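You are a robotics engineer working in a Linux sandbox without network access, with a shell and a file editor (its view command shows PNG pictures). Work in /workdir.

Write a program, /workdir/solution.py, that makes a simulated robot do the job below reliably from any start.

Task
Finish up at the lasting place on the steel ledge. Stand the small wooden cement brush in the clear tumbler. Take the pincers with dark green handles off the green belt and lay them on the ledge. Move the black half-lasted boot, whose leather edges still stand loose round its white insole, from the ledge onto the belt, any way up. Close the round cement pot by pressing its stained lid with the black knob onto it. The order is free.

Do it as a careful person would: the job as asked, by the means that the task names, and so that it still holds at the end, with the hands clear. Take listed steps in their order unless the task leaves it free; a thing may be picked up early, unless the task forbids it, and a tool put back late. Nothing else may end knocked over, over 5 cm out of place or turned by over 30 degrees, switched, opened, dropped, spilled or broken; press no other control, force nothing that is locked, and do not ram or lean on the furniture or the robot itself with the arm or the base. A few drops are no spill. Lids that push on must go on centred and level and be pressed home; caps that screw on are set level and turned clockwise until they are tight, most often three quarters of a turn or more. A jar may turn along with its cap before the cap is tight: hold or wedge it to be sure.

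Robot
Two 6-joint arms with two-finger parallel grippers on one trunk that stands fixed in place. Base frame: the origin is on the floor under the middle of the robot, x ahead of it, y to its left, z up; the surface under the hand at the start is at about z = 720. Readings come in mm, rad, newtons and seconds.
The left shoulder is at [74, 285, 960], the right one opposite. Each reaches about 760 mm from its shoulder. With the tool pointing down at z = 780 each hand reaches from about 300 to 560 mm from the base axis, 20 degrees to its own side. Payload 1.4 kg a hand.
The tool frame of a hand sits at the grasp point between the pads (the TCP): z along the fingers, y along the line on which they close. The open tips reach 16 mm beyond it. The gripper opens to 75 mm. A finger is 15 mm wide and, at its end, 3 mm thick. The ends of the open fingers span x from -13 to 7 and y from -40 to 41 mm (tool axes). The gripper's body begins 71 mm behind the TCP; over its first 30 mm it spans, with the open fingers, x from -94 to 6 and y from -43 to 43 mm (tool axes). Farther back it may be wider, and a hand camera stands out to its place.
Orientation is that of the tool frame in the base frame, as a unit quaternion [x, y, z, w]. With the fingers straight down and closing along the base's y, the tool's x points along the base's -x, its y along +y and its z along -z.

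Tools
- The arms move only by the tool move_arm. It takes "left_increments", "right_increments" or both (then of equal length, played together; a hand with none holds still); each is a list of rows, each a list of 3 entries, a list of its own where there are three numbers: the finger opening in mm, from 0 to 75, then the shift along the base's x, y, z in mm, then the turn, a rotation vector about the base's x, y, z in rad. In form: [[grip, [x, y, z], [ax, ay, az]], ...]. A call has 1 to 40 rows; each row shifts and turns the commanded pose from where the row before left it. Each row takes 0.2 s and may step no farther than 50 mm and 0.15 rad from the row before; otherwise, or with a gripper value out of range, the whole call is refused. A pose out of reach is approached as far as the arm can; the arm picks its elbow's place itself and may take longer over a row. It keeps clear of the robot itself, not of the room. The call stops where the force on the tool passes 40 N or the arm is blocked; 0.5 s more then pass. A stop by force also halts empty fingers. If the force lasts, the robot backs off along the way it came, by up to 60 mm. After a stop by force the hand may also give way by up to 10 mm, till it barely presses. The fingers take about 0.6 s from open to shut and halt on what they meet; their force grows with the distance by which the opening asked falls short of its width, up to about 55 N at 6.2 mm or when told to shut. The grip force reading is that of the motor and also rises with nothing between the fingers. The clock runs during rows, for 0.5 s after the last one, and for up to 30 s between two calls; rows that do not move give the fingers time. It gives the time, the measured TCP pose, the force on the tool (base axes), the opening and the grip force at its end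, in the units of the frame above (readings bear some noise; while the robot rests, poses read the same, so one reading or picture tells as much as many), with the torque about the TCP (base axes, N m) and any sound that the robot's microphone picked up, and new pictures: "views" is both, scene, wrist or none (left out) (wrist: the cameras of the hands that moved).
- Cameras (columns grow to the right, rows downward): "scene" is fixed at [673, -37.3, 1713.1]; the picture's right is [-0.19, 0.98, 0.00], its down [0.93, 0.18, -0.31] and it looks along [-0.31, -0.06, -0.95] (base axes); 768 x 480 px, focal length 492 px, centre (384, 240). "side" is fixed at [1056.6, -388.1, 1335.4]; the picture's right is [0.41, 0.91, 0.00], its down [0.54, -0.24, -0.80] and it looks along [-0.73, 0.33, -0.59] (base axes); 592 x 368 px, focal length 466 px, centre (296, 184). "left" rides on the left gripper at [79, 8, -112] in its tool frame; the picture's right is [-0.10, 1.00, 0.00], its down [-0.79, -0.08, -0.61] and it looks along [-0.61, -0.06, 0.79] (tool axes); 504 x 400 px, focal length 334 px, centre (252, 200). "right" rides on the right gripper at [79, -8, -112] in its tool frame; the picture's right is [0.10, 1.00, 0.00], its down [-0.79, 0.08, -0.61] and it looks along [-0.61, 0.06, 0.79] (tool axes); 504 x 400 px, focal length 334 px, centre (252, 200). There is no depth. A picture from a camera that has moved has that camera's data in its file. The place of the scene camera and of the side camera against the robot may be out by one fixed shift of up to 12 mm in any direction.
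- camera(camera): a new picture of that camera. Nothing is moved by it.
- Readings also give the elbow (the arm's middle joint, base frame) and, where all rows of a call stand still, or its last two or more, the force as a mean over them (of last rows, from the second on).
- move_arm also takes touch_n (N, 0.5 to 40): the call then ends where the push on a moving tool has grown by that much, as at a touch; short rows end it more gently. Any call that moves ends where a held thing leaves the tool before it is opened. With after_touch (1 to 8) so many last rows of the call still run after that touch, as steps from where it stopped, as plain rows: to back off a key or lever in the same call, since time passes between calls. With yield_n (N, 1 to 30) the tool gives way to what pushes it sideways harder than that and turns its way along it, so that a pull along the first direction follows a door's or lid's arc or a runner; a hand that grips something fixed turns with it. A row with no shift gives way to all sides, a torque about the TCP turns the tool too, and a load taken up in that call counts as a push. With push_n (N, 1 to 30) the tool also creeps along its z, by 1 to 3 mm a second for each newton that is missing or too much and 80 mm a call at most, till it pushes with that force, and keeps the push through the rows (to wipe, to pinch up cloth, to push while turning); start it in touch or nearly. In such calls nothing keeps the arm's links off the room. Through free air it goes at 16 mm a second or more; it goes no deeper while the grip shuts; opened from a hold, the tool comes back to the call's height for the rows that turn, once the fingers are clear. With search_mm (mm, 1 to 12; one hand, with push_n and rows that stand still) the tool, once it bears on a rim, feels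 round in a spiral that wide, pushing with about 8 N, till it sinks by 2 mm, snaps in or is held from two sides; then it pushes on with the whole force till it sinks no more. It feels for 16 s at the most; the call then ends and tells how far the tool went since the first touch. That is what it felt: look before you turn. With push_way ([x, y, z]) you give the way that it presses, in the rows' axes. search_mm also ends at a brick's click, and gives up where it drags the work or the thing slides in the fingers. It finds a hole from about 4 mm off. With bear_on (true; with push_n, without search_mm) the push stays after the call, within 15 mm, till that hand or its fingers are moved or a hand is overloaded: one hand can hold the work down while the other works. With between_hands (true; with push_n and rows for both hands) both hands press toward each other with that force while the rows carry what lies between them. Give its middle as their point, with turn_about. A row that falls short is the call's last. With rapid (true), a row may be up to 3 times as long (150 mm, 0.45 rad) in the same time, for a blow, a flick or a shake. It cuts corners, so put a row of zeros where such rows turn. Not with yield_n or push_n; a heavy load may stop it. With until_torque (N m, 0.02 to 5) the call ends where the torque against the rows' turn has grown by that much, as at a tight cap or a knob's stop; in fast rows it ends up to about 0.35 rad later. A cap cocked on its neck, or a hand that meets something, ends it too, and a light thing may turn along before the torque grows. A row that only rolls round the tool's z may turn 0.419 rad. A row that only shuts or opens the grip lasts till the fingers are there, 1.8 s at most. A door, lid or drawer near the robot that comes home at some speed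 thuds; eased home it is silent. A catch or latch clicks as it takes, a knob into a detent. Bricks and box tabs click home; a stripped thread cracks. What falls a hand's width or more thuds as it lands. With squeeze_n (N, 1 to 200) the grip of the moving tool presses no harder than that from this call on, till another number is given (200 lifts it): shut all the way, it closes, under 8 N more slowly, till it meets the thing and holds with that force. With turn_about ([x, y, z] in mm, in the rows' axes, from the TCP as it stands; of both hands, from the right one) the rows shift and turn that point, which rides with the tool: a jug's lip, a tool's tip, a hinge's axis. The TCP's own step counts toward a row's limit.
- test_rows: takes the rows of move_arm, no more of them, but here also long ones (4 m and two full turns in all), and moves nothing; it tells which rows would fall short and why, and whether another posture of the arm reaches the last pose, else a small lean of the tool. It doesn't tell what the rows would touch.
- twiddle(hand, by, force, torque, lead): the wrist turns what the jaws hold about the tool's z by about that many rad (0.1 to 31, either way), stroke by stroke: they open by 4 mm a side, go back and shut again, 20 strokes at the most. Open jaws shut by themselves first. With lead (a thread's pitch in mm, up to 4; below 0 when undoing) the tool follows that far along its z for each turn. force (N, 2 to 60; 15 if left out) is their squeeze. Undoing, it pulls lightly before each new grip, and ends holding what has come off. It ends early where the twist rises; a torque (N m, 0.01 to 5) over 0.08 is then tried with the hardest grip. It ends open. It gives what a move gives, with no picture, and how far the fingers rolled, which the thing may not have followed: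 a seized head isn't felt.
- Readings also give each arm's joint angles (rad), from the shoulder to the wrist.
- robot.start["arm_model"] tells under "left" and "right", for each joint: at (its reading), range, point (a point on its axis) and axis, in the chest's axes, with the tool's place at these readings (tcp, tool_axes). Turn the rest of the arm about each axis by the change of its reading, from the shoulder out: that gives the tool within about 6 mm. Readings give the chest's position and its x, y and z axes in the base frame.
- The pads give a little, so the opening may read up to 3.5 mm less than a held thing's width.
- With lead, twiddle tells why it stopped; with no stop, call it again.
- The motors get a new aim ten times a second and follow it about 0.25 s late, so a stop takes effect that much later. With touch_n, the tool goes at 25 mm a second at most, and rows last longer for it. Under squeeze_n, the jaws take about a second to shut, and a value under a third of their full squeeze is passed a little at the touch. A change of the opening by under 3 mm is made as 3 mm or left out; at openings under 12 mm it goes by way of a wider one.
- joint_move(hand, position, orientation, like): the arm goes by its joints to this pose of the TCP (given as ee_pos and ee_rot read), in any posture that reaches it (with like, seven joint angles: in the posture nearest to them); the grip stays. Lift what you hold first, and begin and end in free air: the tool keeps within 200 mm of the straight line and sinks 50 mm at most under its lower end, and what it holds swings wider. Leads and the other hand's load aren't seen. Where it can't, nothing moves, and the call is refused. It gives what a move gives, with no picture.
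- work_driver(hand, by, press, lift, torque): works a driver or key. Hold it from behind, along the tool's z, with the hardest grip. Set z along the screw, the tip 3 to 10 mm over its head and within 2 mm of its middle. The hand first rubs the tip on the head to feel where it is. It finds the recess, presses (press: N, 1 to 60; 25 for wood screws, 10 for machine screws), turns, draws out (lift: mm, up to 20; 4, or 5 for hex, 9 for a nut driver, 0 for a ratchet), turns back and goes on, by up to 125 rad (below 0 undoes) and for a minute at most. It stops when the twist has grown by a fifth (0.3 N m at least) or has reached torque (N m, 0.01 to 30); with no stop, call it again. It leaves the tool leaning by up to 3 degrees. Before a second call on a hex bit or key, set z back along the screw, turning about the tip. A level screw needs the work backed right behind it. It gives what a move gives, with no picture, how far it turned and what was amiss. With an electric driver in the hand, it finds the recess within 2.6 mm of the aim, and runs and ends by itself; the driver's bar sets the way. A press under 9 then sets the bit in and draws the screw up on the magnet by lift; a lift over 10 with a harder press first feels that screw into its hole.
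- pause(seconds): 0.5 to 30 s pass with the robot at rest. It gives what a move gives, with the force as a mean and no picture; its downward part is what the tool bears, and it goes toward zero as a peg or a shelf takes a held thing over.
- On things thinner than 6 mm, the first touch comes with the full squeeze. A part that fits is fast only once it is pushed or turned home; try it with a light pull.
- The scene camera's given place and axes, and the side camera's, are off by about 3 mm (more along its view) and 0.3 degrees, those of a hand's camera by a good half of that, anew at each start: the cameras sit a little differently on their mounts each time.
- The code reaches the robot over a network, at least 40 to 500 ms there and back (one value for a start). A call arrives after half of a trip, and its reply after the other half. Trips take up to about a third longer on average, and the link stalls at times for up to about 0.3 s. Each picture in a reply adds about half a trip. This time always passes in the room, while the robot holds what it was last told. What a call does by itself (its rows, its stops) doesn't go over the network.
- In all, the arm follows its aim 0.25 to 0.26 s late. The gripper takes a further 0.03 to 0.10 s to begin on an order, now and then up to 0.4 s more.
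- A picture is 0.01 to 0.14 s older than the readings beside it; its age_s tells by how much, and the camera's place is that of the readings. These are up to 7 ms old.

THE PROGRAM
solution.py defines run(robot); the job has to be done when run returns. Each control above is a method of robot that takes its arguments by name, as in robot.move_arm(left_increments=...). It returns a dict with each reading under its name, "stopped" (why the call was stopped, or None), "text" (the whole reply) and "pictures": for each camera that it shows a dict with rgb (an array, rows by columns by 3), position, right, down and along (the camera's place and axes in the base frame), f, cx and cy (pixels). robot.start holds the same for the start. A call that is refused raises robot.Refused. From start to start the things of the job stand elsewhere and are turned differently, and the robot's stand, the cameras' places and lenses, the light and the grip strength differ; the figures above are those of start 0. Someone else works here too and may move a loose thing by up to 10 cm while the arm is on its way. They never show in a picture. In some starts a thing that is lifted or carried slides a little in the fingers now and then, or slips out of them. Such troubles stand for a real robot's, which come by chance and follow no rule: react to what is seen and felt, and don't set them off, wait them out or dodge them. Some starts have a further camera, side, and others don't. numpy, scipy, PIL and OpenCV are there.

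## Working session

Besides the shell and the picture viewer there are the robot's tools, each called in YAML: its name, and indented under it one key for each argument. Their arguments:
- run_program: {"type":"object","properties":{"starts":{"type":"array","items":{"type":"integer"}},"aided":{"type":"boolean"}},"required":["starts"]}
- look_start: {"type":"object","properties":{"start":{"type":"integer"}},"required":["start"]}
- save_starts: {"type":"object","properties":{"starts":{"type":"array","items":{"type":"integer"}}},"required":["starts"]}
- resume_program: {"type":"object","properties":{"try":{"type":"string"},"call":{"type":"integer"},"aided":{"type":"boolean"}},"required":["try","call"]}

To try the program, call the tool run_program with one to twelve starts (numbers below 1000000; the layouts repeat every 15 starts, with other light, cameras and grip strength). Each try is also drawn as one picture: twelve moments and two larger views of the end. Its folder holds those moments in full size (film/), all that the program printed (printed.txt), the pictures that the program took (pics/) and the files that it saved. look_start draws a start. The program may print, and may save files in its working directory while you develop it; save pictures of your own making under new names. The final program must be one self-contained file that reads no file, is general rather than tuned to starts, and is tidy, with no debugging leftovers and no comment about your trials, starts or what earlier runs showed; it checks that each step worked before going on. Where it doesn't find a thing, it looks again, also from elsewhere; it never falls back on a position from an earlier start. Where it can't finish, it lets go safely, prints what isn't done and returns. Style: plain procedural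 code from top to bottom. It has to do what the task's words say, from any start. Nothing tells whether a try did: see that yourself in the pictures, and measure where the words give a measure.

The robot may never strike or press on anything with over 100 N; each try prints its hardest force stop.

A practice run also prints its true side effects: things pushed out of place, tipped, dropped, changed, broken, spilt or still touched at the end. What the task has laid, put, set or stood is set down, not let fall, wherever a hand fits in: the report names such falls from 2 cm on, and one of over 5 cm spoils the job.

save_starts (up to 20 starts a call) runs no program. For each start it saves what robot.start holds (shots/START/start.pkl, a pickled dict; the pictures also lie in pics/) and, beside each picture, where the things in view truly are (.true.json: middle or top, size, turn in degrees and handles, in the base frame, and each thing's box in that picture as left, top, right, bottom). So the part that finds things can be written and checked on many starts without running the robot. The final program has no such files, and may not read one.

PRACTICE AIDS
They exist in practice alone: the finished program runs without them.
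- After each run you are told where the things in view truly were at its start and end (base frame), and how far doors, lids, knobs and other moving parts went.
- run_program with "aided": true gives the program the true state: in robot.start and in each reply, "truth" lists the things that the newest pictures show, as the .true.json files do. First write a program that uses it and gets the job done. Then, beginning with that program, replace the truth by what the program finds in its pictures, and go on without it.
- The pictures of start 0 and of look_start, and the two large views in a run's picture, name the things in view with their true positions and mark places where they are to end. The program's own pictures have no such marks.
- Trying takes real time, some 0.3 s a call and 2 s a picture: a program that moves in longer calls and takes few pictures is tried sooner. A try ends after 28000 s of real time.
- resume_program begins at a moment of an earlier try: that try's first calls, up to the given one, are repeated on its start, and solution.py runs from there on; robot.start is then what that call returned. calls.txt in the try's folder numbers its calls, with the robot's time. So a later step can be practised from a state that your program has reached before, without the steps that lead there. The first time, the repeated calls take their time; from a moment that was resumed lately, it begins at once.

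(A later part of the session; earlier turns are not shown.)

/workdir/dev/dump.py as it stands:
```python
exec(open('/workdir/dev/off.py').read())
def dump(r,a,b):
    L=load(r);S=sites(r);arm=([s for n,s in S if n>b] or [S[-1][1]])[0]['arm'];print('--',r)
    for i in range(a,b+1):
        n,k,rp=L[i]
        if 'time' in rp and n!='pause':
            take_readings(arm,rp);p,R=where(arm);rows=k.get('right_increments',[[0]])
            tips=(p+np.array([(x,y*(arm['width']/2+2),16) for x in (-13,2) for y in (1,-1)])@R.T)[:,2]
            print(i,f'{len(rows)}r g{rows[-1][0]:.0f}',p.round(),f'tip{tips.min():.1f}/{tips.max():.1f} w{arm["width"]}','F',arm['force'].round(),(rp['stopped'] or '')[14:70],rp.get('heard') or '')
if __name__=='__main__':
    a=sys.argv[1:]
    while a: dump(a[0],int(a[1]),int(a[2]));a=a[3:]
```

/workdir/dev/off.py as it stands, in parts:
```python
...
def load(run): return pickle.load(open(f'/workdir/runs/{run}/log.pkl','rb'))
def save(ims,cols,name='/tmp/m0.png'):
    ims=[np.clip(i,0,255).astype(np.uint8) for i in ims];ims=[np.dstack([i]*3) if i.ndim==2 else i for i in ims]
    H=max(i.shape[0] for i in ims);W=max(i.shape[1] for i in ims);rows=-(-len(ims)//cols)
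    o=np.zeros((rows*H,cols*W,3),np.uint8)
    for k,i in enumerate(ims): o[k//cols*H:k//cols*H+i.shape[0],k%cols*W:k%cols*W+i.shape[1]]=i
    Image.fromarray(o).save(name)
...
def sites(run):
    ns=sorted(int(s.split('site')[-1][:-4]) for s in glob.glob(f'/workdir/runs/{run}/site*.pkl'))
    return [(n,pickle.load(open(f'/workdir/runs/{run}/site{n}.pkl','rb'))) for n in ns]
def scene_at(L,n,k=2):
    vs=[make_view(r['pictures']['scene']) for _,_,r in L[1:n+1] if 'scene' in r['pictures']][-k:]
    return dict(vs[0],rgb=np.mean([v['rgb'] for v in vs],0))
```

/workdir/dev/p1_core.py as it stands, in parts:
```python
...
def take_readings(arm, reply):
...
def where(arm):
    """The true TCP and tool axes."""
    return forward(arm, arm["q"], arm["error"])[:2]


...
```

View /tmp/m0.png

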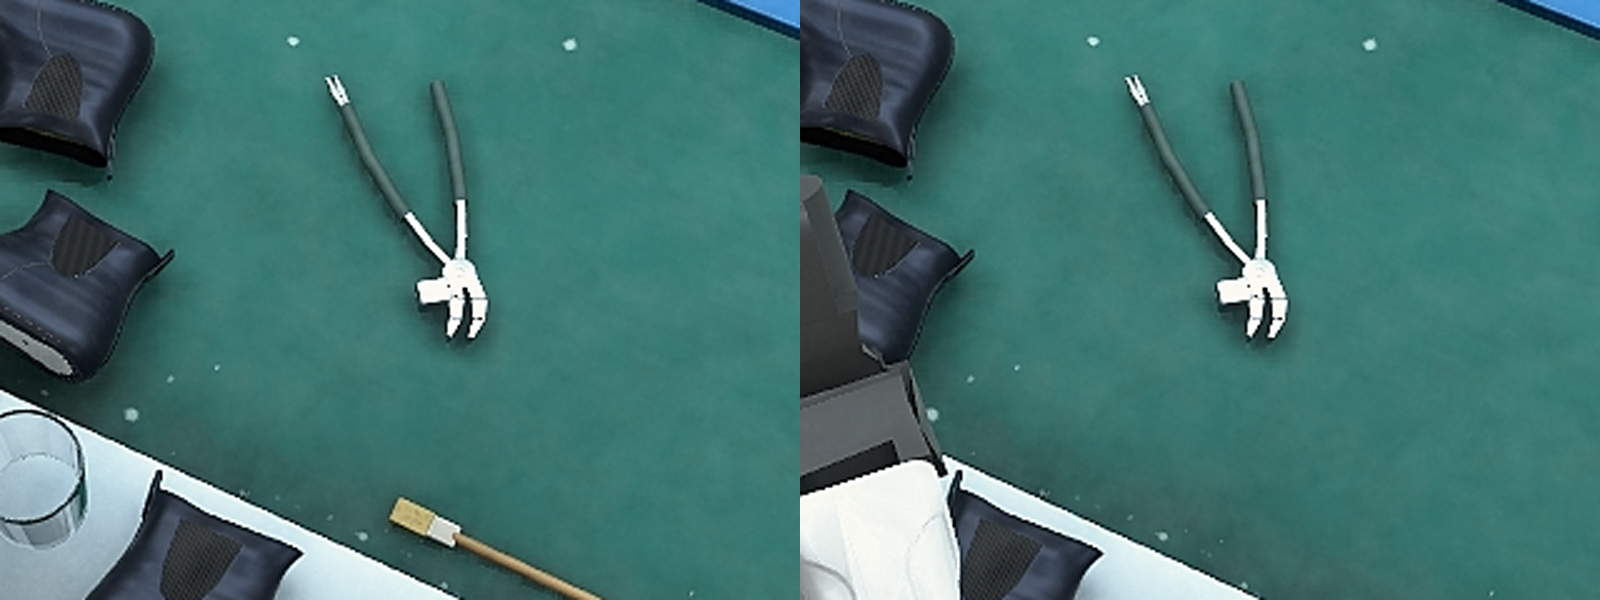

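```bash
cd /workdir/dev; cat > /tmp/a.py <<'E'
exec(open('/workdir/dev/off.py').read())
L=load('028_start167')
save([scene_at(L,n)['rgb'] for n in (92,119,329,355)],2)
S=dict(sites('028_start167'))
for n in (304,329,355):
    print(n,{k:(t['at'].round(),round(t['yaw'],2)) for k,t in S[n]['things'].items()})
E
python /tmp/a.py; python dump.py 028_start167 340 355; cat p3_see.py
```

```text
304 {'lid': (array([ 286., -398.,  790.]), 0.0), 'pot': (array([ 286., -398.,  782.]), 0.0), 'tumbler': (array([342.,  14., 812.]), 0.0), 'brush': (array([ 463., -295.,  720.]), np.float64(1.46)), 'pincers': (array([ 687., -149.,  726.]), np.float64(-2.4)), 'boot': (array([ 263., -260.,  760.]), np.float64(-1.53))}
329 {'lid': (array([ 286., -398.,  790.]), 0.0), 'pot': (array([ 286., -398.,  782.]), 0.0), 'tumbler': (array([345.,  15., 812.]), 0.0), 'brush': (array([ 463., -295.,  720.]), np.float64(1.46)), 'pincers': (array([ 588., -269.,  726.]), np.float64(-2.43)), 'boot': (array([ 263., -260.,  760.]), np.float64(-1.53))}
355 {'lid': (array([ 286., -398.,  790.]), 0.0), 'pot': (array([ 286., -398.,  782.]), 0.0), 'tumbler': (array([210., 147., 812.]), 0.0), 'brush': (array([ 463., -295.,  720.]), np.float64(1.46)), 'pincers': (array([310., 139., 730.]), np.float64(-2.36)), 'boot': (array([ 263., -260.,  760.]), np.float64(-1.53))}
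-- 028_start167
340 2r g75 [ 585. -269.  733.] tip717.3/721.8 w74.9 F [-10.  -1.   5.]  
341 2r g75 [ 585. -269.  733.] tip717.2/721.7 w74.9 F [-12.  -2.   7.]  
342 2r g75 [ 585. -269.  733.] tip716.8/721.5 w74.9 F [-10.  -0.   9.]  
343 6r g0 [ 586. -267.  733.] tip716.8/721.5 w43.5 F [ 1. -0.  8.]  
344 7r g0 [ 572. -268.  752.] tip735.0/740.7 w43.5 F [ 6.  1. -9.]  
345 2r g0 [ 584. -268.  777.] tip761.0/765.9 w43.5 F [-8. -1. -5.]  
346 31r g0 [307. 133. 783.] tip766.5/771.4 w43.0 F [ 2.  2. -1.]  
347 7r g0 [300. 137. 745.] tip729.0/733.7 w43.0 F [-0. -1. -0.]  
348 1r g0 [301. 137. 745.] tip729.0/733.6 w43.0 F [ 1.  2. -1.]  
349 1r g0 [301. 137. 745.] tip729.0/733.7 w43.0 F [-2. -2. -2.]  
350 5r g0 [303. 139. 744.] tip728.0/732.9 w43.0 F [-4. -6.  3.]  
351 4r g67 [307. 144. 744.] tip728.0/733.8 w67.0 F [-2. -4.  3.]  
352 8r g67 [288. 123. 825.] tip808.9/814.6 w67.0 F [ 4.  5. -1.]  
353 33r g67 [ 201. -559.  985.] tip968.7/969.2 w67.0 F [-0.  4. -1.]  


# ---------------------------------------------------------------- finding things

def find_ledge_edge(view):
    """The line x = a * y + b on which the ledge meets the belt, as (a, b)."""
    grid = (250.0, -500.0, 1.0, 350, 800)
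    green = cv2.blur(flatten(view, greenness(view), grid, LEDGE_Z), (25, 3))
    rise = green[8:] - green[:-8] - 2 * np.maximum.accumulate(green[:-8] > 0.7)
    x, y = grid[0] + 4 + rise.argmax(0), grid[1] + np.arange(grid[4])
    keep = np.abs(x - np.median(x)) < 25
    for bound in (8, 3, 3):
        edge = np.polyfit(y[keep], x[keep], 1)
        keep = np.abs(x - np.polyval(edge, y)) < bound
    return edge


def past_edge(edge, points):
    """How far points lie out on the belt; below 0 on the ledge."""
    return points[..., 0] - np.polyval(edge, points[..., 1])


def floor_at(edge, points):
    return np.where(past_edge(edge, points) > 0, BELT_Z, LEDGE_Z)


def evidence(view, edge):
    """Picture-sized maps, from 1 (is such stuff) to -1 (is not); 0 where the picture cannot tell."""
    if "evidence" not in view:
        rgb, green = blur(view["rgb"], 0.6) + 6, greenness(view)
        rays = pixel_rays(view)
        across = past_edge(edge, view["at"] + rays * (LEDGE_Z - view["at"][2]) / np.minimum(rays[..., 2:], -0.1))
        belt, ledge = view["clear"] & (across > 4), view["clear"] & (across < -4) & (across > 6 - LEDGE_WIDTH)
        light, warmth, bare = rgb[..., 1], np.log(rgb[..., 0] / rgb[..., 2]), green > 0.8
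        level, cast = (np.median(light[bare]), np.median(warmth[bare]) + 0.62) if bare.sum() > 200 else (100.0, 0.0)
        tint = np.log(light ** 2 / rgb[..., 0] / rgb[..., 2]) / 2
        shine, steel_tint = (np.median(light[ledge]), np.median(tint[ledge])) if ledge.any() else (level, 0.0)
        span = int(30 * view["f"] / (view["at"][2] - LEDGE_Z))
        foreign = np.clip((0.85 - green) / 0.45, 0, 1)
        limit = np.where(belt, 0.85 * level, np.clip(0.55 * shine, 0.5 * level, 0.9 * level))
        black = np.clip(3.5 - 3 * light / limit, 0, 1) * foreign
        handle = np.where(belt, foreign, np.clip((tint - steel_tint - 0.04) / 0.05, 0, 1))
        solid = np.where(belt, foreign, np.maximum(black, handle))
        bulk = cv2.morphologyEx(np.float32(black), cv2.MORPH_CLOSE, np.ones((span * 3 // 4,) * 2, np.uint8))
        wood = np.clip((warmth - cast + 0.05) / 0.35, 0, 1) * (rgb[..., 0] > 0.6 * level)
        streak = np.clip(cv2.morphologyEx(warmth, cv2.MORPH_TOPHAT, np.ones((span, span), np.uint8)) / 0.15 - 0.5, 0, 1)
        bench = belt | ledge
        view["evidence"] = {"steel": (2 * foreign - 1) * belt,
                            "handle": (2 * handle - 1) * (belt + 2.0 * ledge),  # on the ledge, the steel does not show
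                            "black": (2 * black - 1) * view["clear"], "bulk": (2 * bulk - 1) * bench,
                            "brown": (2 * wood - 1) * view["clear"], "wood": (2 * wood - 1) * bench,
                            "stick": streak * (wood > 0.25),
                            "clutter": -solid * bench, "strange": np.maximum(solid, wood) * bench}
    return view["evidence"]


def draw_shape(shape, yaw, cell):
    """Masks of a shape's kinds of stuff, and of the strip round it, on a grid centred on its origin."""
    half = int((max(np.linalg.norm(points, axis=1).max() for _, _, points in shape) + 16) / cell)
    masks = {}
    for stuff, width, points in shape:
        mask = masks.setdefault(stuff, np.zeros((6 * half + 3,) * 2, np.uint8))
        corners = np.int32(np.round((np.array(points) @ about_z(yaw)[:2, :2].T)[:, ::-1] * 3 / cell + 3 * half + 1))
        if width:
            cv2.polylines(mask, [corners], False, 1, int(round(3 * width / cell)))
        else:
            cv2.fillPoly(mask, [corners], 1)
    gap = cv2.distanceTransform(1 - np.max(list(masks.values()), 0), cv2.DIST_L2, 3) * cell / 3
    masks["clutter"] = (gap > 4) & (gap < 10)
    return {stuff: cv2.resize(np.float32(mask), (2 * half + 1,) * 2, interpolation=cv2.INTER_AREA)
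            for stuff, mask in masks.items()}


def match_shape(view, edge, shape, near, radius, yaws, cell):
    """The best fit of a shape within radius of a point and at its height: (score, place, yaw, share in sight)."""
    slack, maps, best = int(radius / cell), None, (-np.inf,)
    for yaw in yaws:
        masks = draw_shape(shape, yaw, cell)
        stencil = np.dstack(list(masks.values()))
        if maps is None:
            half = slack + len(stencil) // 2
            grid = (near[0] - half * cell, near[1] - half * cell, cell, 2 * half + 1, 2 * half + 1)
            maps = np.dstack([flatten(view, evidence(view, edge)[stuff], grid, near[2]) for stuff in masks])
        stencil /= stencil[..., :-1].sum()
        _, score, _, (column, row) = cv2.minMaxLoc(cv2.matchTemplate(maps, stencil, cv2.TM_CCORR))
        if score > best[0]:
            seen = (stencil * (maps[row:row + len(stencil), column:column + len(stencil)] != 0))[..., :-1].sum()
            best = (score, near + cell * np.array([row - slack, column - slack, 0]), yaw, seen)
    return best


def find_flat(view, edge, name, near, radius, yaw=0.0, swing=np.pi, shapes=None):
    """Find the brush, the pincers or the boot where it lies."""
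    near = np.array([near[0], near[1], floor_at(edge, near) + PLACE_HEIGHT[name]])
    yaws = yaw + np.linspace(-swing, swing, 2 * int(swing / 0.09) + 1)
    fits = [(*match_shape(view, edge, shape, near, radius, yaws, 3.0), shape) for shape in shapes or SHAPES[name]]
    _, at, yaw, _, shape = max(fits, key=lambda fit: fit[0])
    at[2] = floor_at(edge, at) + PLACE_HEIGHT[name]
    yaws = np.unique(yaw + np.linspace(-1, 1, 9) * min(swing, 0.06))
    score, at, yaw, seen = match_shape(view, edge, shape, at, 7, yaws, 1.0)
    return {"score": score, "seen": seen, "at": at, "yaw": wrap(yaw), "shape": shape}


def sample(image, pixels):
    return cv2.remap(np.float32(image), np.float32(pixels), None, cv2.INTER_LINEAR)


def find_toe(view, boot, radius):
    """Find the boot from close by: its toe is dark within a sharp outline, which no shadow is."""
    steps = np.linspace(0, len(TOE) - 1, 33)
    rim = np.array([np.interp(steps, range(len(TOE)), values) for values in (*np.transpose(TOE), [8] * len(TOE))]).T
    outward = np.cross(np.gradient(rim, axis=0), UP)
    outward /= np.linalg.norm(outward, axis=1, keepdims=True)
    places = boot["at"] + grid_points((-radius, -radius, 1.0, 2 * radius + 1, 2 * radius + 1), 0).reshape(-1, 3)
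    light = np.log(blur(view["rgb"][..., 1], 0.8) + 15)
    inner, outer = (sample(light, project(view, places[:, None] + (rim + side * outward) @ about_z(boot["yaw"]).T))
                    for side in (-3, 3))
    scores = np.tanh((outer - inner) / 0.6).mean(1) - 0.15
    return {"score": scores.max(), "seen": 1.0, "at": places[scores.argmax()], "yaw": boot["yaw"]}


def circle(count):
    angles = np.arange(count) * 2 * np.pi / count
    return np.c_[np.cos(angles), np.sin(angles), np.zeros(count)]


def ring_normals(view, centre, spokes, radius):
    """Pixels of a ring, and its outward normals in the picture."""
    pixels = project(view, centre + radius * spokes)
    along = np.roll(pixels, -1, 0) - np.roll(pixels, 1, 0)
    normals = along[:, ::-1] * [1, -1] / (np.linalg.norm(along, axis=1, keepdims=True) + 1e-9)
    return pixels, normals * np.sign(np.sum(normals * (pixels - pixels.mean(0))))


def find_round(view, edge, name, near, radius, z, admit=None):
    """Find the level ring of the lid, the pot or the tumbler at the height z, by its edge and what it encloses."""
    size, cell = RING_RADIUS[name], 1.5
    slack, half = int(radius / cell), int(size / cell) + 3
    grid = (near[0] - (slack + half) * cell, near[1] - (slack + half) * cell, cell, *[2 * (slack + half) + 1] * 2)
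    seen = cv2.erode(np.uint8(flatten(view, view["clear"], grid, z) > 0.99), np.ones((5, 5), np.uint8))
    slope_x, slope_y = np.gradient(flatten(view, np.log(blur(view["rgb"], view["soften"]) + 25), grid, z), axis=(0, 1))
    grain = np.dstack([(slope_x ** 2 - slope_y ** 2).mean(2), 2 * (slope_x * slope_y).mean(2)])
    grain = blur(grain, 0.7) * (seen / (blur((slope_x ** 2 + slope_y ** 2).mean(2), 0.7) + 0.001))[..., None]
    x, y = np.mgrid[-half:half + 1, -half:half + 1] * cell
    distance, angle = np.hypot(x, y), np.arctan2(y, x)
    ring, inside = np.exp(-((distance - size) / 1.2) ** 2), (distance < size - 6) / np.sum(distance < size - 6)
    stencil = np.dstack([np.cos(2 * angle), np.sin(2 * angle)]) * (ring / ring.sum())[..., None]
    scores = cv2.matchTemplate(np.float32(grain), np.float32(stencil), cv2.TM_CCORR)
    for stuff, (least, most) in ENCLOSED[name].items():
        stuff_map, seen_map = flatten(view, evidence(view, edge)[stuff] > 0, grid, z), np.float32(seen)
        share = [cv2.matchTemplate(image, np.float32(inside), cv2.TM_CCORR) for image in (stuff_map * seen, seen_map)]
        share = share[0] / (share[1] + 0.01)
        scores -= np.clip(3 * np.maximum(least - share, share - most), 0, 0.5)
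    if name == "lid":
        knob, collar = distance < 9, (distance > 15) & (distance < 26)
        light = np.log(flatten(view, view["rgb"][..., 0], grid, z + KNOB_HEIGHT) + 15)
        darker = cv2.matchTemplate(light, np.float32(collar / collar.sum() - knob / knob.sum()), cv2.TM_CCORR)
        scores += np.clip(darker - 0.4, -0.4, 0.1)
    places = grid_points(grid, z)[half:-half, half:-half]
    if admit:
        scores[~admit(places)] = -1
    best = np.unravel_index(scores.argmax(), scores.shape)
    seen = sample(view["clear"], [project(view, places[best] + size * circle(60))]).mean()
    return {"score": scores[best], "seen": seen, "at": places[best], "yaw": 0.0}


def fit_ring(view, centre, axes, edges, free):
    """Refine a ring's pose. edges: (radius, 1 where brighter outside or 0 for any edge); free: x y z and two leans."""
    spokes, free = circle(120), np.array(free, bool)

    def pose(values):
        change = np.zeros(5)
        change[free] = values
        return centre + change[:3], turn([change[3] / 40, change[4] / 40, 0]) @ axes

    def weakness(values):
        middle, rot = pose(values)
        total = 0.0
        for radius, sign in edges:
            pixels, normals = ring_normals(view, middle, spokes @ rot.T, radius)
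            step = (sample(image, [pixels + normals]) - sample(image, [pixels - normals]))[0]
            strength = step.mean(1) if sign else np.sqrt((step ** 2).mean(1))
            total -= np.mean(np.tanh(strength / 0.35) * sample(clear, [pixels])[0])
        return total

    clear = cv2.erode(np.uint8(view["clear"]), np.ones((7, 7), np.uint8), borderValue=0)
    image, sight = np.log(blur(view["rgb"], 1.2) + 25), (centre - view["at"]) / (centre - view["at"])[2]
    shifts = np.arange(-4.5, 4.6, 1.5)
    values = min((np.r_[[x, y, 0] + z * sight, 0, 0][free] for x, y, z in product(shifts, shifts, shifts if free[2] else [0])),
                 key=weakness)
    for sigma in (1.5, 0.8):
        image = np.log(blur(view["rgb"], sigma) + 25)
        simplex = values + sigma * 0.5 * np.vstack([np.zeros(len(values)), np.eye(len(values))])
        fit = minimize(weakness, values, method="Nelder-Mead",
                       options={"initial_simplex": simplex, "xatol": 0.03, "fatol": 1e-4})
        values = fit.x
    return (*pose(values), -fit.fun)


def find_standing_brush(view, edge, tumbler):
    """The brush leaning from the tumbler's bottom through its mouth: how well it shows, and where its top is."""
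    feet = np.vstack([radius * circle(count) for radius, count in ((0, 1), (10, 6), (19, 12), (28, 18))])
    rests = np.vstack([32 * circle(40), 22 * circle(24), 11 * circle(12)]) + [0, 0, TUMBLER_RIM_Z - TUMBLER_FLOOR_Z]
    axes = (rests[None] - feet[:, None]).reshape(-1, 3)
    axes /= np.linalg.norm(axes, axis=1, keepdims=True)
    feet = np.repeat(feet, len(rests), 0) + [*tumbler[:2], TUMBLER_FLOOR_Z]
    pixels = project(view, feet[:, None] + np.r_[8:26:4, 54:168:4][:, None] * axes[:, None])
    wood, seen = sample(evidence(view, edge)["stick"], pixels), sample(view["clear"], pixels)
    scores = (wood * seen).sum(1) / np.maximum(seen.sum(1), 12)
    best = scores.argmax()
    return {"score": scores[best], "at": feet[best] + 170 * axes[best], "lean": np.arccos(axes[best, 2])}
```

View /tmp/m0.png

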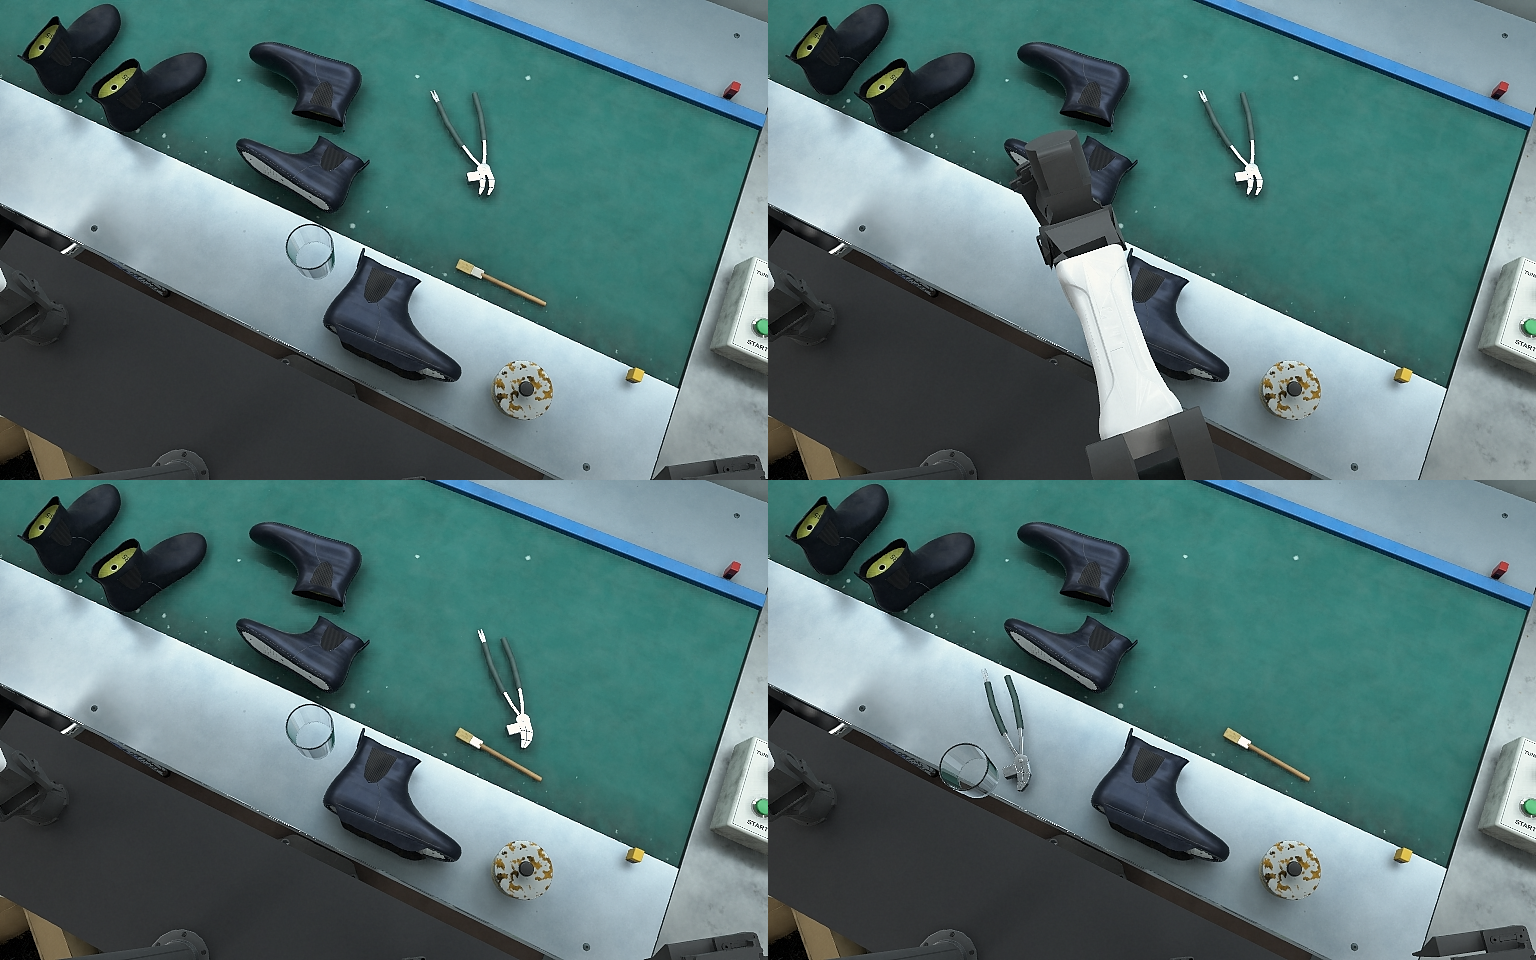

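```bash
cd /workdir/dev; cat > /tmp/a.py <<'E'
exec(open('/workdir/dev/off.py').read())
import re
for d in sorted(glob.glob('/workdir/runs/02[2-8]_start*')):
    run=os.path.basename(d)
    if not os.path.exists(d+'/log.pkl') or not os.path.exists(d+'/notes.txt'): continue
    L=load(run);S=sites(run)
    if not S: continue
    arm=S[-1][1]['arm'];out=[]
    for l in open(d+'/notes.txt'):
        m=re.match(r'(\d+) shut ([0-9.]+)',l)
        if m and 4<float(m[2])<10:
            i=int(m[1]);take_readings(arm,L[i][2]);p,R=where(arm)
            if R[2,2]<-0.95: continue
            F=arm['force'][2];gf=L[i][2]['right_grip_force']
            ws=[];lost=''
            for j in range(i+1,min(i+6,len(L))):
                r=L[j][2]
                if 'time' in r and L[j][0]=='move_arm':
                    ws.append(r['right_width'])
                    if r['stopped']: lost=f'LOST c{j-i} '+r['stopped'][11:17];break
            tips=(p+np.array([(x,y*(arm['width']/2+2),16) for x in (-13,2) for y in (1,-1)])@R.T)[:,2]
            print(run,i,f'p{p.round()} tilt{np.arccos(-R[2,2]):.2f} xz{R[2,0]:.2f} yz{R[2,1]:.2f} tip{tips.min():.1f} F{F:.0f} gf{gf} w{m[2]}',ws[:3],lost)
E
python /tmp/a.py
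```

```text
022_start137 118 p[ 461. -368.  733.] tilt0.59 xz0.56 yz0.00 tip712.6 F9 gf57.5 w7.9 [7.9, 7.9, 7.9] 
022_start139 138 p[ 485. -357.  724.] tilt0.49 xz0.47 yz-0.01 tip703.3 F8 gf50.8 w8.0 [7.8, 7.8, 7.8] 
022_start140 112 p[ 512. -321.  731.] tilt0.58 xz0.55 yz0.00 tip710.4 F7 gf59.1 w7.9 [7.9, 7.9, 7.9] 
022_start141 114 p[ 501. -353.  729.] tilt0.57 xz0.54 yz0.00 tip708.7 F6 gf55.8 w8.1 [7.8, 8.1, 8.1] 
022_start145 110 p[ 408. -356.  736.] tilt0.56 xz0.54 yz-0.00 tip716.0 F7 gf57.0 w7.5 [7.5, 7.5, 7.5] 
023_start150 106 p[ 450. -370.  729.] tilt0.55 xz0.53 yz-0.00 tip708.7 F2 gf54.8 w7.8 [7.8, 7.8, 7.8] 
023_start151 119 p[ 455. -361.  729.] tilt0.47 xz0.44 yz-0.08 tip708.7 F5 gf56.0 w7.6 [7.6, 7.6, 0.0] LOST c3 row 10
023_start153 119 p[ 465. -372.  736.] tilt0.58 xz0.55 yz0.00 tip715.7 F9 gf59.5 w8.1 [8.1, 8.1, 8.1] 
023_start155 137 p[ 502. -313.  729.] tilt0.58 xz0.54 yz-0.00 tip708.7 F6 gf58.6 w8.0 [8.0, 8.0, 8.0] 
023_start156 118 p[ 508. -368.  731.] tilt0.57 xz0.54 yz0.00 tip710.1 F8 gf55.8 w7.9 [0.0] LOST c1 row 8 
023_start156 146 p[ 503. -374.  731.] tilt0.57 xz0.54 yz0.00 tip710.1 F6 gf56.1 w7.9 [7.9, 7.9, 7.9] 
023_start162 140 p[ 506. -305.  733.] tilt0.58 xz0.55 yz-0.01 tip712.8 F8 gf52.6 w7.6 [7.6, 7.6, 7.6] 
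024_start152 114 p[ 458. -366.  739.] tilt0.58 xz0.55 yz0.00 tip718.9 F7 gf57.1 w8.0 [8.0, 8.0, 8.0] 
024_start157 129 p[ 462. -305.  732.] tilt0.59 xz0.55 yz-0.00 tip711.5 F8 gf54.2 w7.7 [7.7, 7.7, 7.7] 
024_start158 110 p[ 451. -362.  734.] tilt0.57 xz0.54 yz-0.00 tip713.1 F6 gf49.8 w8.0 [8.0, 8.0, 8.0] 
024_start159 117 p[ 454. -369.  729.] tilt0.55 xz0.52 yz-0.01 tip708.4 F0 gf60.6 w7.8 [7.8, 7.8, 7.8] 
024_start164 135 p[ 549. -388.  730.] tilt0.56 xz0.53 yz0.01 tip709.8 F2 gf59.7 w7.6 [7.6, 7.6, 7.6] 
024_start166 124 p[ 469. -354.  735.] tilt0.48 xz0.45 yz-0.06 tip714.6 F7 gf56.1 w7.5 [7.6, 7.6, 7.6] 
028_start163 112 p[ 443. -414.  734.] tilt0.46 xz0.44 yz-0.00 tip714.1 F7 gf55.2 w7.7 [0.0] LOST c1 row 8 
028_start163 138 p[ 442. -416.  734.] tilt0.58 xz0.55 yz-0.00 tip713.2 F9 gf55.1 w7.7 [0.0] LOST c1 row 7 
028_start163 164 p[ 442. -415.  734.] tilt0.57 xz0.54 yz-0.01 tip713.3 F8 gf55.1 w7.7 [7.4, 7.4, 7.7] 
028_start165 104 p[ 464. -371.  735.] tilt0.57 xz0.54 yz0.00 tip714.5 F9 gf54.4 w8.0 [8.0, 0.0] LOST c2 row 20
028_start165 161 p[ 496. -321.  735.] tilt0.59 xz0.55 yz0.00 tip714.4 F8 gf55.0 w8.0 [8.0, 8.0, 8.0] 
028_start167 114 p[ 451. -359.  733.] tilt0.59 xz0.55 yz0.00 tip712.2 F9 gf57.2 w7.7 [7.7, 7.7, 7.8] 
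028_start167 144 p[ 451. -356.  733.] tilt0.57 xz0.54 yz0.00 tip713.0 F6 gf56.8 w7.5 [7.5, 7.7, 7.7] 
028_start167 180 p[ 454. -354.  733.] tilt0.60 xz0.56 yz0.00 tip712.1 F8 gf57.1 w7.7 [7.5, 7.7, 7.7] 
028_start167 211 p[ 456. -350.  733.] tilt0.58 xz0.55 yz-0.00 tip712.5 F7 gf57.1 w7.5 [7.5, 7.5, 7.5] 
028_start167 245 p[ 458. -348.  733.] tilt0.59 xz0.56 yz-0.00 tip712.0 F8 gf56.7 w7.7 [0.0] LOST c1 row 8 
028_start167 267 p[ 454. -350.  733.] tilt0.58 xz0.55 yz0.00 tip712.3 F7 gf57.3 w7.7 [7.7, 7.7, 7.7] 
028_start167 372 p[ 457. -349.  733.] tilt0.59 xz0.55 yz0.00 tip712.0 F9 gf57.4 w7.7 [7.7, 7.8, 7.8] 
028_start167 405 p[ 458. -346.  733.] tilt0.58 xz0.55 yz0.00 tip712.2 F9 gf56.6 w7.5 [7.8, 0.0] LOST c2 row 14
028_start167 432 p[ 463. -287.  734.] tilt0.57 xz0.54 yz-0.00 tip713.0 F8 gf56.9 w7.8 [7.8, 7.8, 7.8] 
028_start167 464 p[ 463. -283.  733.] tilt0.58 xz0.54 yz-0.00 tip712.7 F9 gf56.6 w7.8 [7.8, 7.8, 7.8] 
028_start167 495 p[ 459. -282.  733.] tilt0.56 xz0.53 yz-0.01 tip712.9 F7 gf57.7 w7.7 [7.7, 7.7, 0.0] LOST c3 row 7 
028_start167 523 p[ 479. -282.  734.] tilt0.58 xz0.54 yz0.11 tip712.8 F8 gf57.2 w7.5 [7.5, 7.5, 0.0] LOST c3 row 5 
028_start172 115 p[ 438. -364.  733.] tilt0.58 xz0.55 yz-0.00 tip712.5 F8 gf53.6 w8.0 [0.0] LOST c1 row 7 
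028_start172 139 p[ 437. -367.  733.] tilt0.57 xz0.54 yz-0.00 tip712.9 F6 gf54.4 w8.0 [0.0] LOST c1 row 8 
028_start172 162 p[ 440. -376.  733.] tilt0.59 xz0.55 yz-0.00 tip712.2 F8 gf53.9 w8.0 [8.0, 8.0, 8.0] 
028_start173 115 p[ 450. -368.  728.] tilt0.59 xz0.55 yz-0.00 tip707.2 F8 gf50.0 w8.1 [8.1, 8.1, 8.1] 
028_start174 106 p[ 453. -327.  730.] tilt0.58 xz0.55 yz-0.00 tip710.0 F8 gf60.0 w7.5 [7.5, 7.8, 7.8] 
```

```bash
cd /workdir/dev; cat > /tmp/a.py <<'E'
import re,glob,os
for d in sorted(glob.glob('/workdir/runs/02[0-8]_start*')):
    if not os.path.exists(d+'/notes.txt'): continue
    last={};held=set();out=[];ev=[]
    for l in open(d+'/notes.txt'):
        if 'survey' in l:
            th={m[0]:(int(m[1]),int(m[2])) for m in re.findall(r'([a-z]{3})\[(-?\d+), (-?\d+)\]',l)}
            for k,v in th.items():
                if k in last and abs(v[0]-last[k][0])+abs(v[1]-last[k][1])>18:
                    lastcheck=[e for e in ev if e.startswith('check')]
                    handled=any('shut' in e for e in ev) and lastcheck and lastcheck[-1].split()[1][:3]==k
                    if not handled: out.append(f"{l.split()[0]}:{k}{last[k]}->{v} after[{'; '.join(e[:28] for e in ev[-3:])}]")
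            last.update(th);ev=[]
        else: ev.append(' '.join(l.split()[1:]))
    if out: print(os.path.basename(d),*out,sep='\n   ')
E
python /tmp/a.py; grep -h "has moved\|cannot be seen" /workdir/runs/02[0-8]*/printed.txt | sort | uniq -c
```

```text
020_start101
   88:lid(515, -454)->(305, -465) after[contact p[ 291. -466.4 804.6; pressed p[ 291.2 -466.4 800.; lid lean 1.4 0.75]
   127:bru(460, -366)->(352, 59) after[scene [0. 0. 0.] 0.77 p[336.; lag 7.0 p[349.1 55.8 877.1] ; stood 1.00 8 p[317.9 -1.2 93]
   150:boo(273, -311)->(497, -405) after[check boot [-10. -12.] 0.17/; check boot [ 2. -3.] 0.16/0.; dragged p[ 491.9 -408.9 771.]
   224:boo(495, -408)->(575, -419) after[check boot [ 3. -8.] 0.21/0.; check boot [ 3.5 -5.4] 0.22/; dragged p[ 569.1 -423.9 771.]
   251:pin(608, -130)->(315, -206) after[check pincers [2.6 0. ] 0.60; check pincers [ 1.1 -0.9] 0.]
020_start102
   94:lid(556, -342)->(297, -382) after[contact p[ 284.9 -387. 805.6; pressed p[ 285.6 -387. 804.5; lid lean 1.0 0.87]
020_start103
   97:lid(510, -452)->(314, -440) after[contact p[ 302.4 -443.4 804.; pressed p[ 303.6 -444.1 800.; lid lean 1.4 0.77]
   97:bru(457, -361)->(444, -298) after[contact p[ 302.4 -443.4 804.; pressed p[ 303.6 -444.1 800.; lid lean 1.4 0.77]
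   135:bru(444, -298)->(271, 132) after[scene [0. 0. 0.] 0.67 p[261.; lag 6.6 p[267.5 144.7 874.9]; stood 1.00 8 p[250.3 80.3 93]
   159:boo(266, -310)->(509, -362) after[check boot [ 2. -9.] 0.16/0.; check boot [-1. -5.] 0.16/0.; dragged p[ 498.1 -372.3 769.]
020_start115
   96:lid(464, -408)->(258, -406) after[contact p[ 246.6 -412.8 807.; pressed p[ 246.7 -412.8 804.; lid lean 1.5 0.82]
   136:bru(409, -319)->(296, 41) after[scene [3. 0. 0.] 0.48 p[284.; lag 7.8 p[292.6 43. 873. ] F; stood 1.00 15 p[265.4 -18.7 ]
   161:pin(552, -139)->(511, -402) after[check pincers [3.9 1.9] 0.48; check pincers [ 0.1 -1. ] 0.]
   255:pin(513, -408)->(267, 186) after[check pincers [2.9 1. ] 0.47; check pincers [ 0.8 -0. ] 0.]
020_start117
   88:lid(561, -351)->(299, -390) after[contact p[ 287.6 -393.5 803.; pressed p[ 287.6 -393.6 801.; lid lean 0.8 0.84]
   127:bru(506, -262)->(329, 252) after[scene [1.5 0. 0. ] 0.53 p[32; lag 6.8 p[332.6 262.7 879.6]; stood 1.00 8 p[313.7 201.8 9]
021_start122
   99:lid(516, -394)->(299, -396) after[contact p[ 292. -397.9 806.7; pressed p[ 291.7 -398. 803.1; lid lean 2.5 0.78]
   161:bru(464, -306)->(368, 40) after[scene [0. 0. 0.] 0.68 p[359.; lag 6.6 p[370.1 40.8 874.1] ; stood 1.00 15 p[336.2 -13.6 ]
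   182:pin(699, -151)->(549, -399) after[check pincers [-0.6 0.6] 0.7; check pincers [-0.7 0.7] 0.7]
   203:bru(368, 40)->(373, 22) after[check boot [2. 5.] 0.68/1.00; check boot [ 2. -1.] 0.66/1.]
   247:bru(373, 22)->(368, 40) after[check boot [4. 1.] 0.76/1.00; check boot [ 3. -4.] 0.78/1.; dragged p[ 523.8 -247.1 766.]
   247:boo(283, -243)->(540, -242) after[check boot [4. 1.] 0.76/1.00; check boot [ 3. -4.] 0.78/1.; dragged p[ 523.8 -247.1 766.]
   274:pin(549, -399)->(314, -240) after[check pincers [2. 3.] 0.47/0; check pincers [0. 0.] 0.46/0]
021_start124
   96:lid(570, -458)->(402, -526) after[contact p[ 384.4 -523.8 805.; pressed p[ 388.1 -524.6 798.; lid lean 0.9 0.72]
   124:bru(514, -366)->(515, -303) after[check tumbler [ 0. -4.5] 0.9; check brush [-2. 2.] 0.73/0.; check brush [0. 1.] 0.73/0.8]
   139:bru(515, -303)->(553, -386) after[check tumbler [ 1.5 -4.5] 0.; check brush [-4. 5.] 0.34/0.; check brush [34. 9.] -0.17/0]
   184:bru(554, -386)->(519, -304) after[check tumbler [ 0. -4.5] 0.9; check brush [-1. 4.] 0.79/0.; check brush [0. 0.] 0.80/0.8]
   248:pin(634, -229)->(376, 195) after[check pincers [1.1 3.9] 0.53; check pincers [0.4 0.7] 0.60]
021_start126
   97:lid(569, -404)->(363, -392) after[contact p[ 353.7 -391.1 809.; pressed p[ 354.3 -391.1 806.; lid lean 1.6 0.84]
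   137:bru(513, -314)->(321, 185) after[scene [0. 0. 0.] 0.75 p[301.; lag 8.4 p[306.5 229.2 874.7]; stood 1.00 22 p[289.9 168.5 ]
   176:pin(629, -229)->(577, -409) after[check pincers [2. 2.] 0.52/0; check pincers [ 0. -3.] 0.53]
   201:boo(324, -263)->(572, -264) after[check boot [4. 3.] 0.74/1.00; check boot [ 1. -3.] 0.75/1.; dragged p[ 556. -261.1 764.1]
   231:pin(577, -409)->(669, -200) after[check pincers [0. 7.] 0.52/0; check pincers [-1. 0.] 0.47/]
   241:pin(669, -200)->(667, 93) after[check pincers [-40.6 28.4] -]
   251:pin(667, 93)->(570, 158) after[check pincers [-7.3 9.7] 0.0]
   264:pin(570, 158)->(668, -203) after[check pincers [ 26.1 -19.6] ]
021_start130
   91:lid(466, -405)->(257, -405) after[contact p[ 249.2 -408.9 807.; pressed p[ 248.1 -408.9 804.; lid lean 1.7 0.73]
   128:bru(411, -318)->(288, 40) after[scene [-1.5 3. 0. ] 0.57 p[2; lag 7.7 p[294.2 43.1 874.3] ; stood 1.00 15 p[265.6 -17.3 ]
   163:pin(542, -142)->(540, -196) after[check pincers [3. 2.] 0.50/0; check pincers [-0.9 -1. ] 0.]
   186:pin(540, -196)->(493, -401) after[check pincers [3. 3.] 0.51/0; check pincers [-0. 1.] 0.49/]
   214:boo(223, -265)->(470, -260) after[check boot [-4. 0.] 0.59/1.0; check boot [-1. -1.] 0.57/1.; dragged p[ 453.7 -268.3 804.]
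   240:pin(493, -401)->(264, -199) after[check pincers [1. 3.] 0.50/0; check pincers [0. 1.] 0.51/0]
021_start132
   86:lid(548, -358)->(287, -398) after[contact p[ 275.9 -399.7 806.; pressed p[ 275.6 -400. 805. ; lid lean 0.8 0.87]
   144:bru(487, -268)->(333, 219) after[scene [-1.5 0. 0. ] 0.66 p[3; lag 8.5 p[319.7 259.3 881. ]; stood 1.00 22 p[303.9 196.8 ]
   225:pin(597, -130)->(550, -347) after[check pincers [-1. -6.] 0.53; check pincers [0. 2.] 0.44/0]
021_start133
   97:lid(508, -446)->(311, -435) after[contact p[ 302.2 -438. 804.2; pressed p[ 302.7 -437.7 801.; lid lean 1.7 0.77]
   176:bru(454, -356)->(288, 119) after[scene [0. 0. 0.] 0.64 p[260.; lag 7.1 p[266.9 151.3 871.6]; stood 1.00 22 p[251.8 79.2 9]
   200:boo(265, -301)->(497, -391) after[check boot [1. 0.] 0.78/1.00; check boot [ 0. -4.] 0.79/1.; dragged p[ 498. -386.7 768.8]
   224:pin(654, -107)->(308, -174) after[check pincers [0.1 3.4] 0.54; check pincers [-0. 0.4] 0.56]
022_start139
   91:bru(500, -366)->(482, -341) after[contact p[ 376.6 -520.2 807.; pressed p[ 376.9 -520.4 804.; lid lean 1.6 0.76]
022_start147
   107:pot(298, -388)->(313, -382) after[circle p[ 296.5 -386.1 803.5; pressed p[ 292.8 -388.3 798.; lid lean 0.7 0.81]
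023_start150
   92:pot(290, -404)->(281, -416) after[contact p[ 269.5 -416.5 805.; pressed p[ 269.2 -416.3 802.; lid lean 1.7 0.69]
023_start155
   121:pot(350, -344)->(366, -339) after[circle p[ 351.3 -343.3 804.7; pressed p[ 349.5 -342. 795.8; lid lean 1.2 0.76]
023_start162
   122:pot(295, -386)->(313, -388) after[circle p[ 301. -392.8 808. ]; pressed p[ 300.5 -391.3 800.; lid lean 0.8 0.84]
024_start152
   95:pot(312, -398)->(298, -404) after[contact p[ 287.4 -403.2 811.; pressed p[ 287. -403.1 809.1; lid lean 1.4 0.71]
024_start157
   109:bru(447, -313)->(461, -254) after[check tumbler [ 4.5 -3. ] 0.; check brush [-1. -1.] 0.34/0; check brush [16. 46.] 0.07/0]
024_start159
   100:pot(263, -406)->(248, -416) after[circle p[ 238.7 -415.5 803.9; pressed p[ 234. -412.4 797.8; lid lean 1.2 0.75]
   177:pin(592, -139)->(632, -106) after[check pincers [ 1.5 -2.3] 0.; check pincers [26.4 39.1] 0.]
028_start165
   144:pin(618, -136)->(699, -153) after[check brush [1. 0.] 0.56/0.9; down [4.6 1.1 0.1] p[ 507. -; shut 7.8]
028_start167
   355:tum(345, 15)->(210, 147) after[check pincers [0.3 1.4] 0.55; down [2.1 1.1 0.5] p[ 585.3 ; shut 43.5]
028_start174
   86:bru(468, -301)->(452, -276) after[contact p[ 246.1 -400. 803.2; pressed p[ 245.2 -400.3 801.; lid lean 1.3 0.75]
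     13 Trouble in laying the pincers on the ledge: the pincers has moved
      1 Trouble in moving the boot onto the belt: the boot has moved
      4 Trouble in moving the boot onto the belt: the pincers has moved
      6 Trouble in standing the brush in the tumbler: the brush has moved
      8 Trouble in standing the brush in the tumbler: the tumbler has moved
      1 the pincers cannot be seen where expected
```

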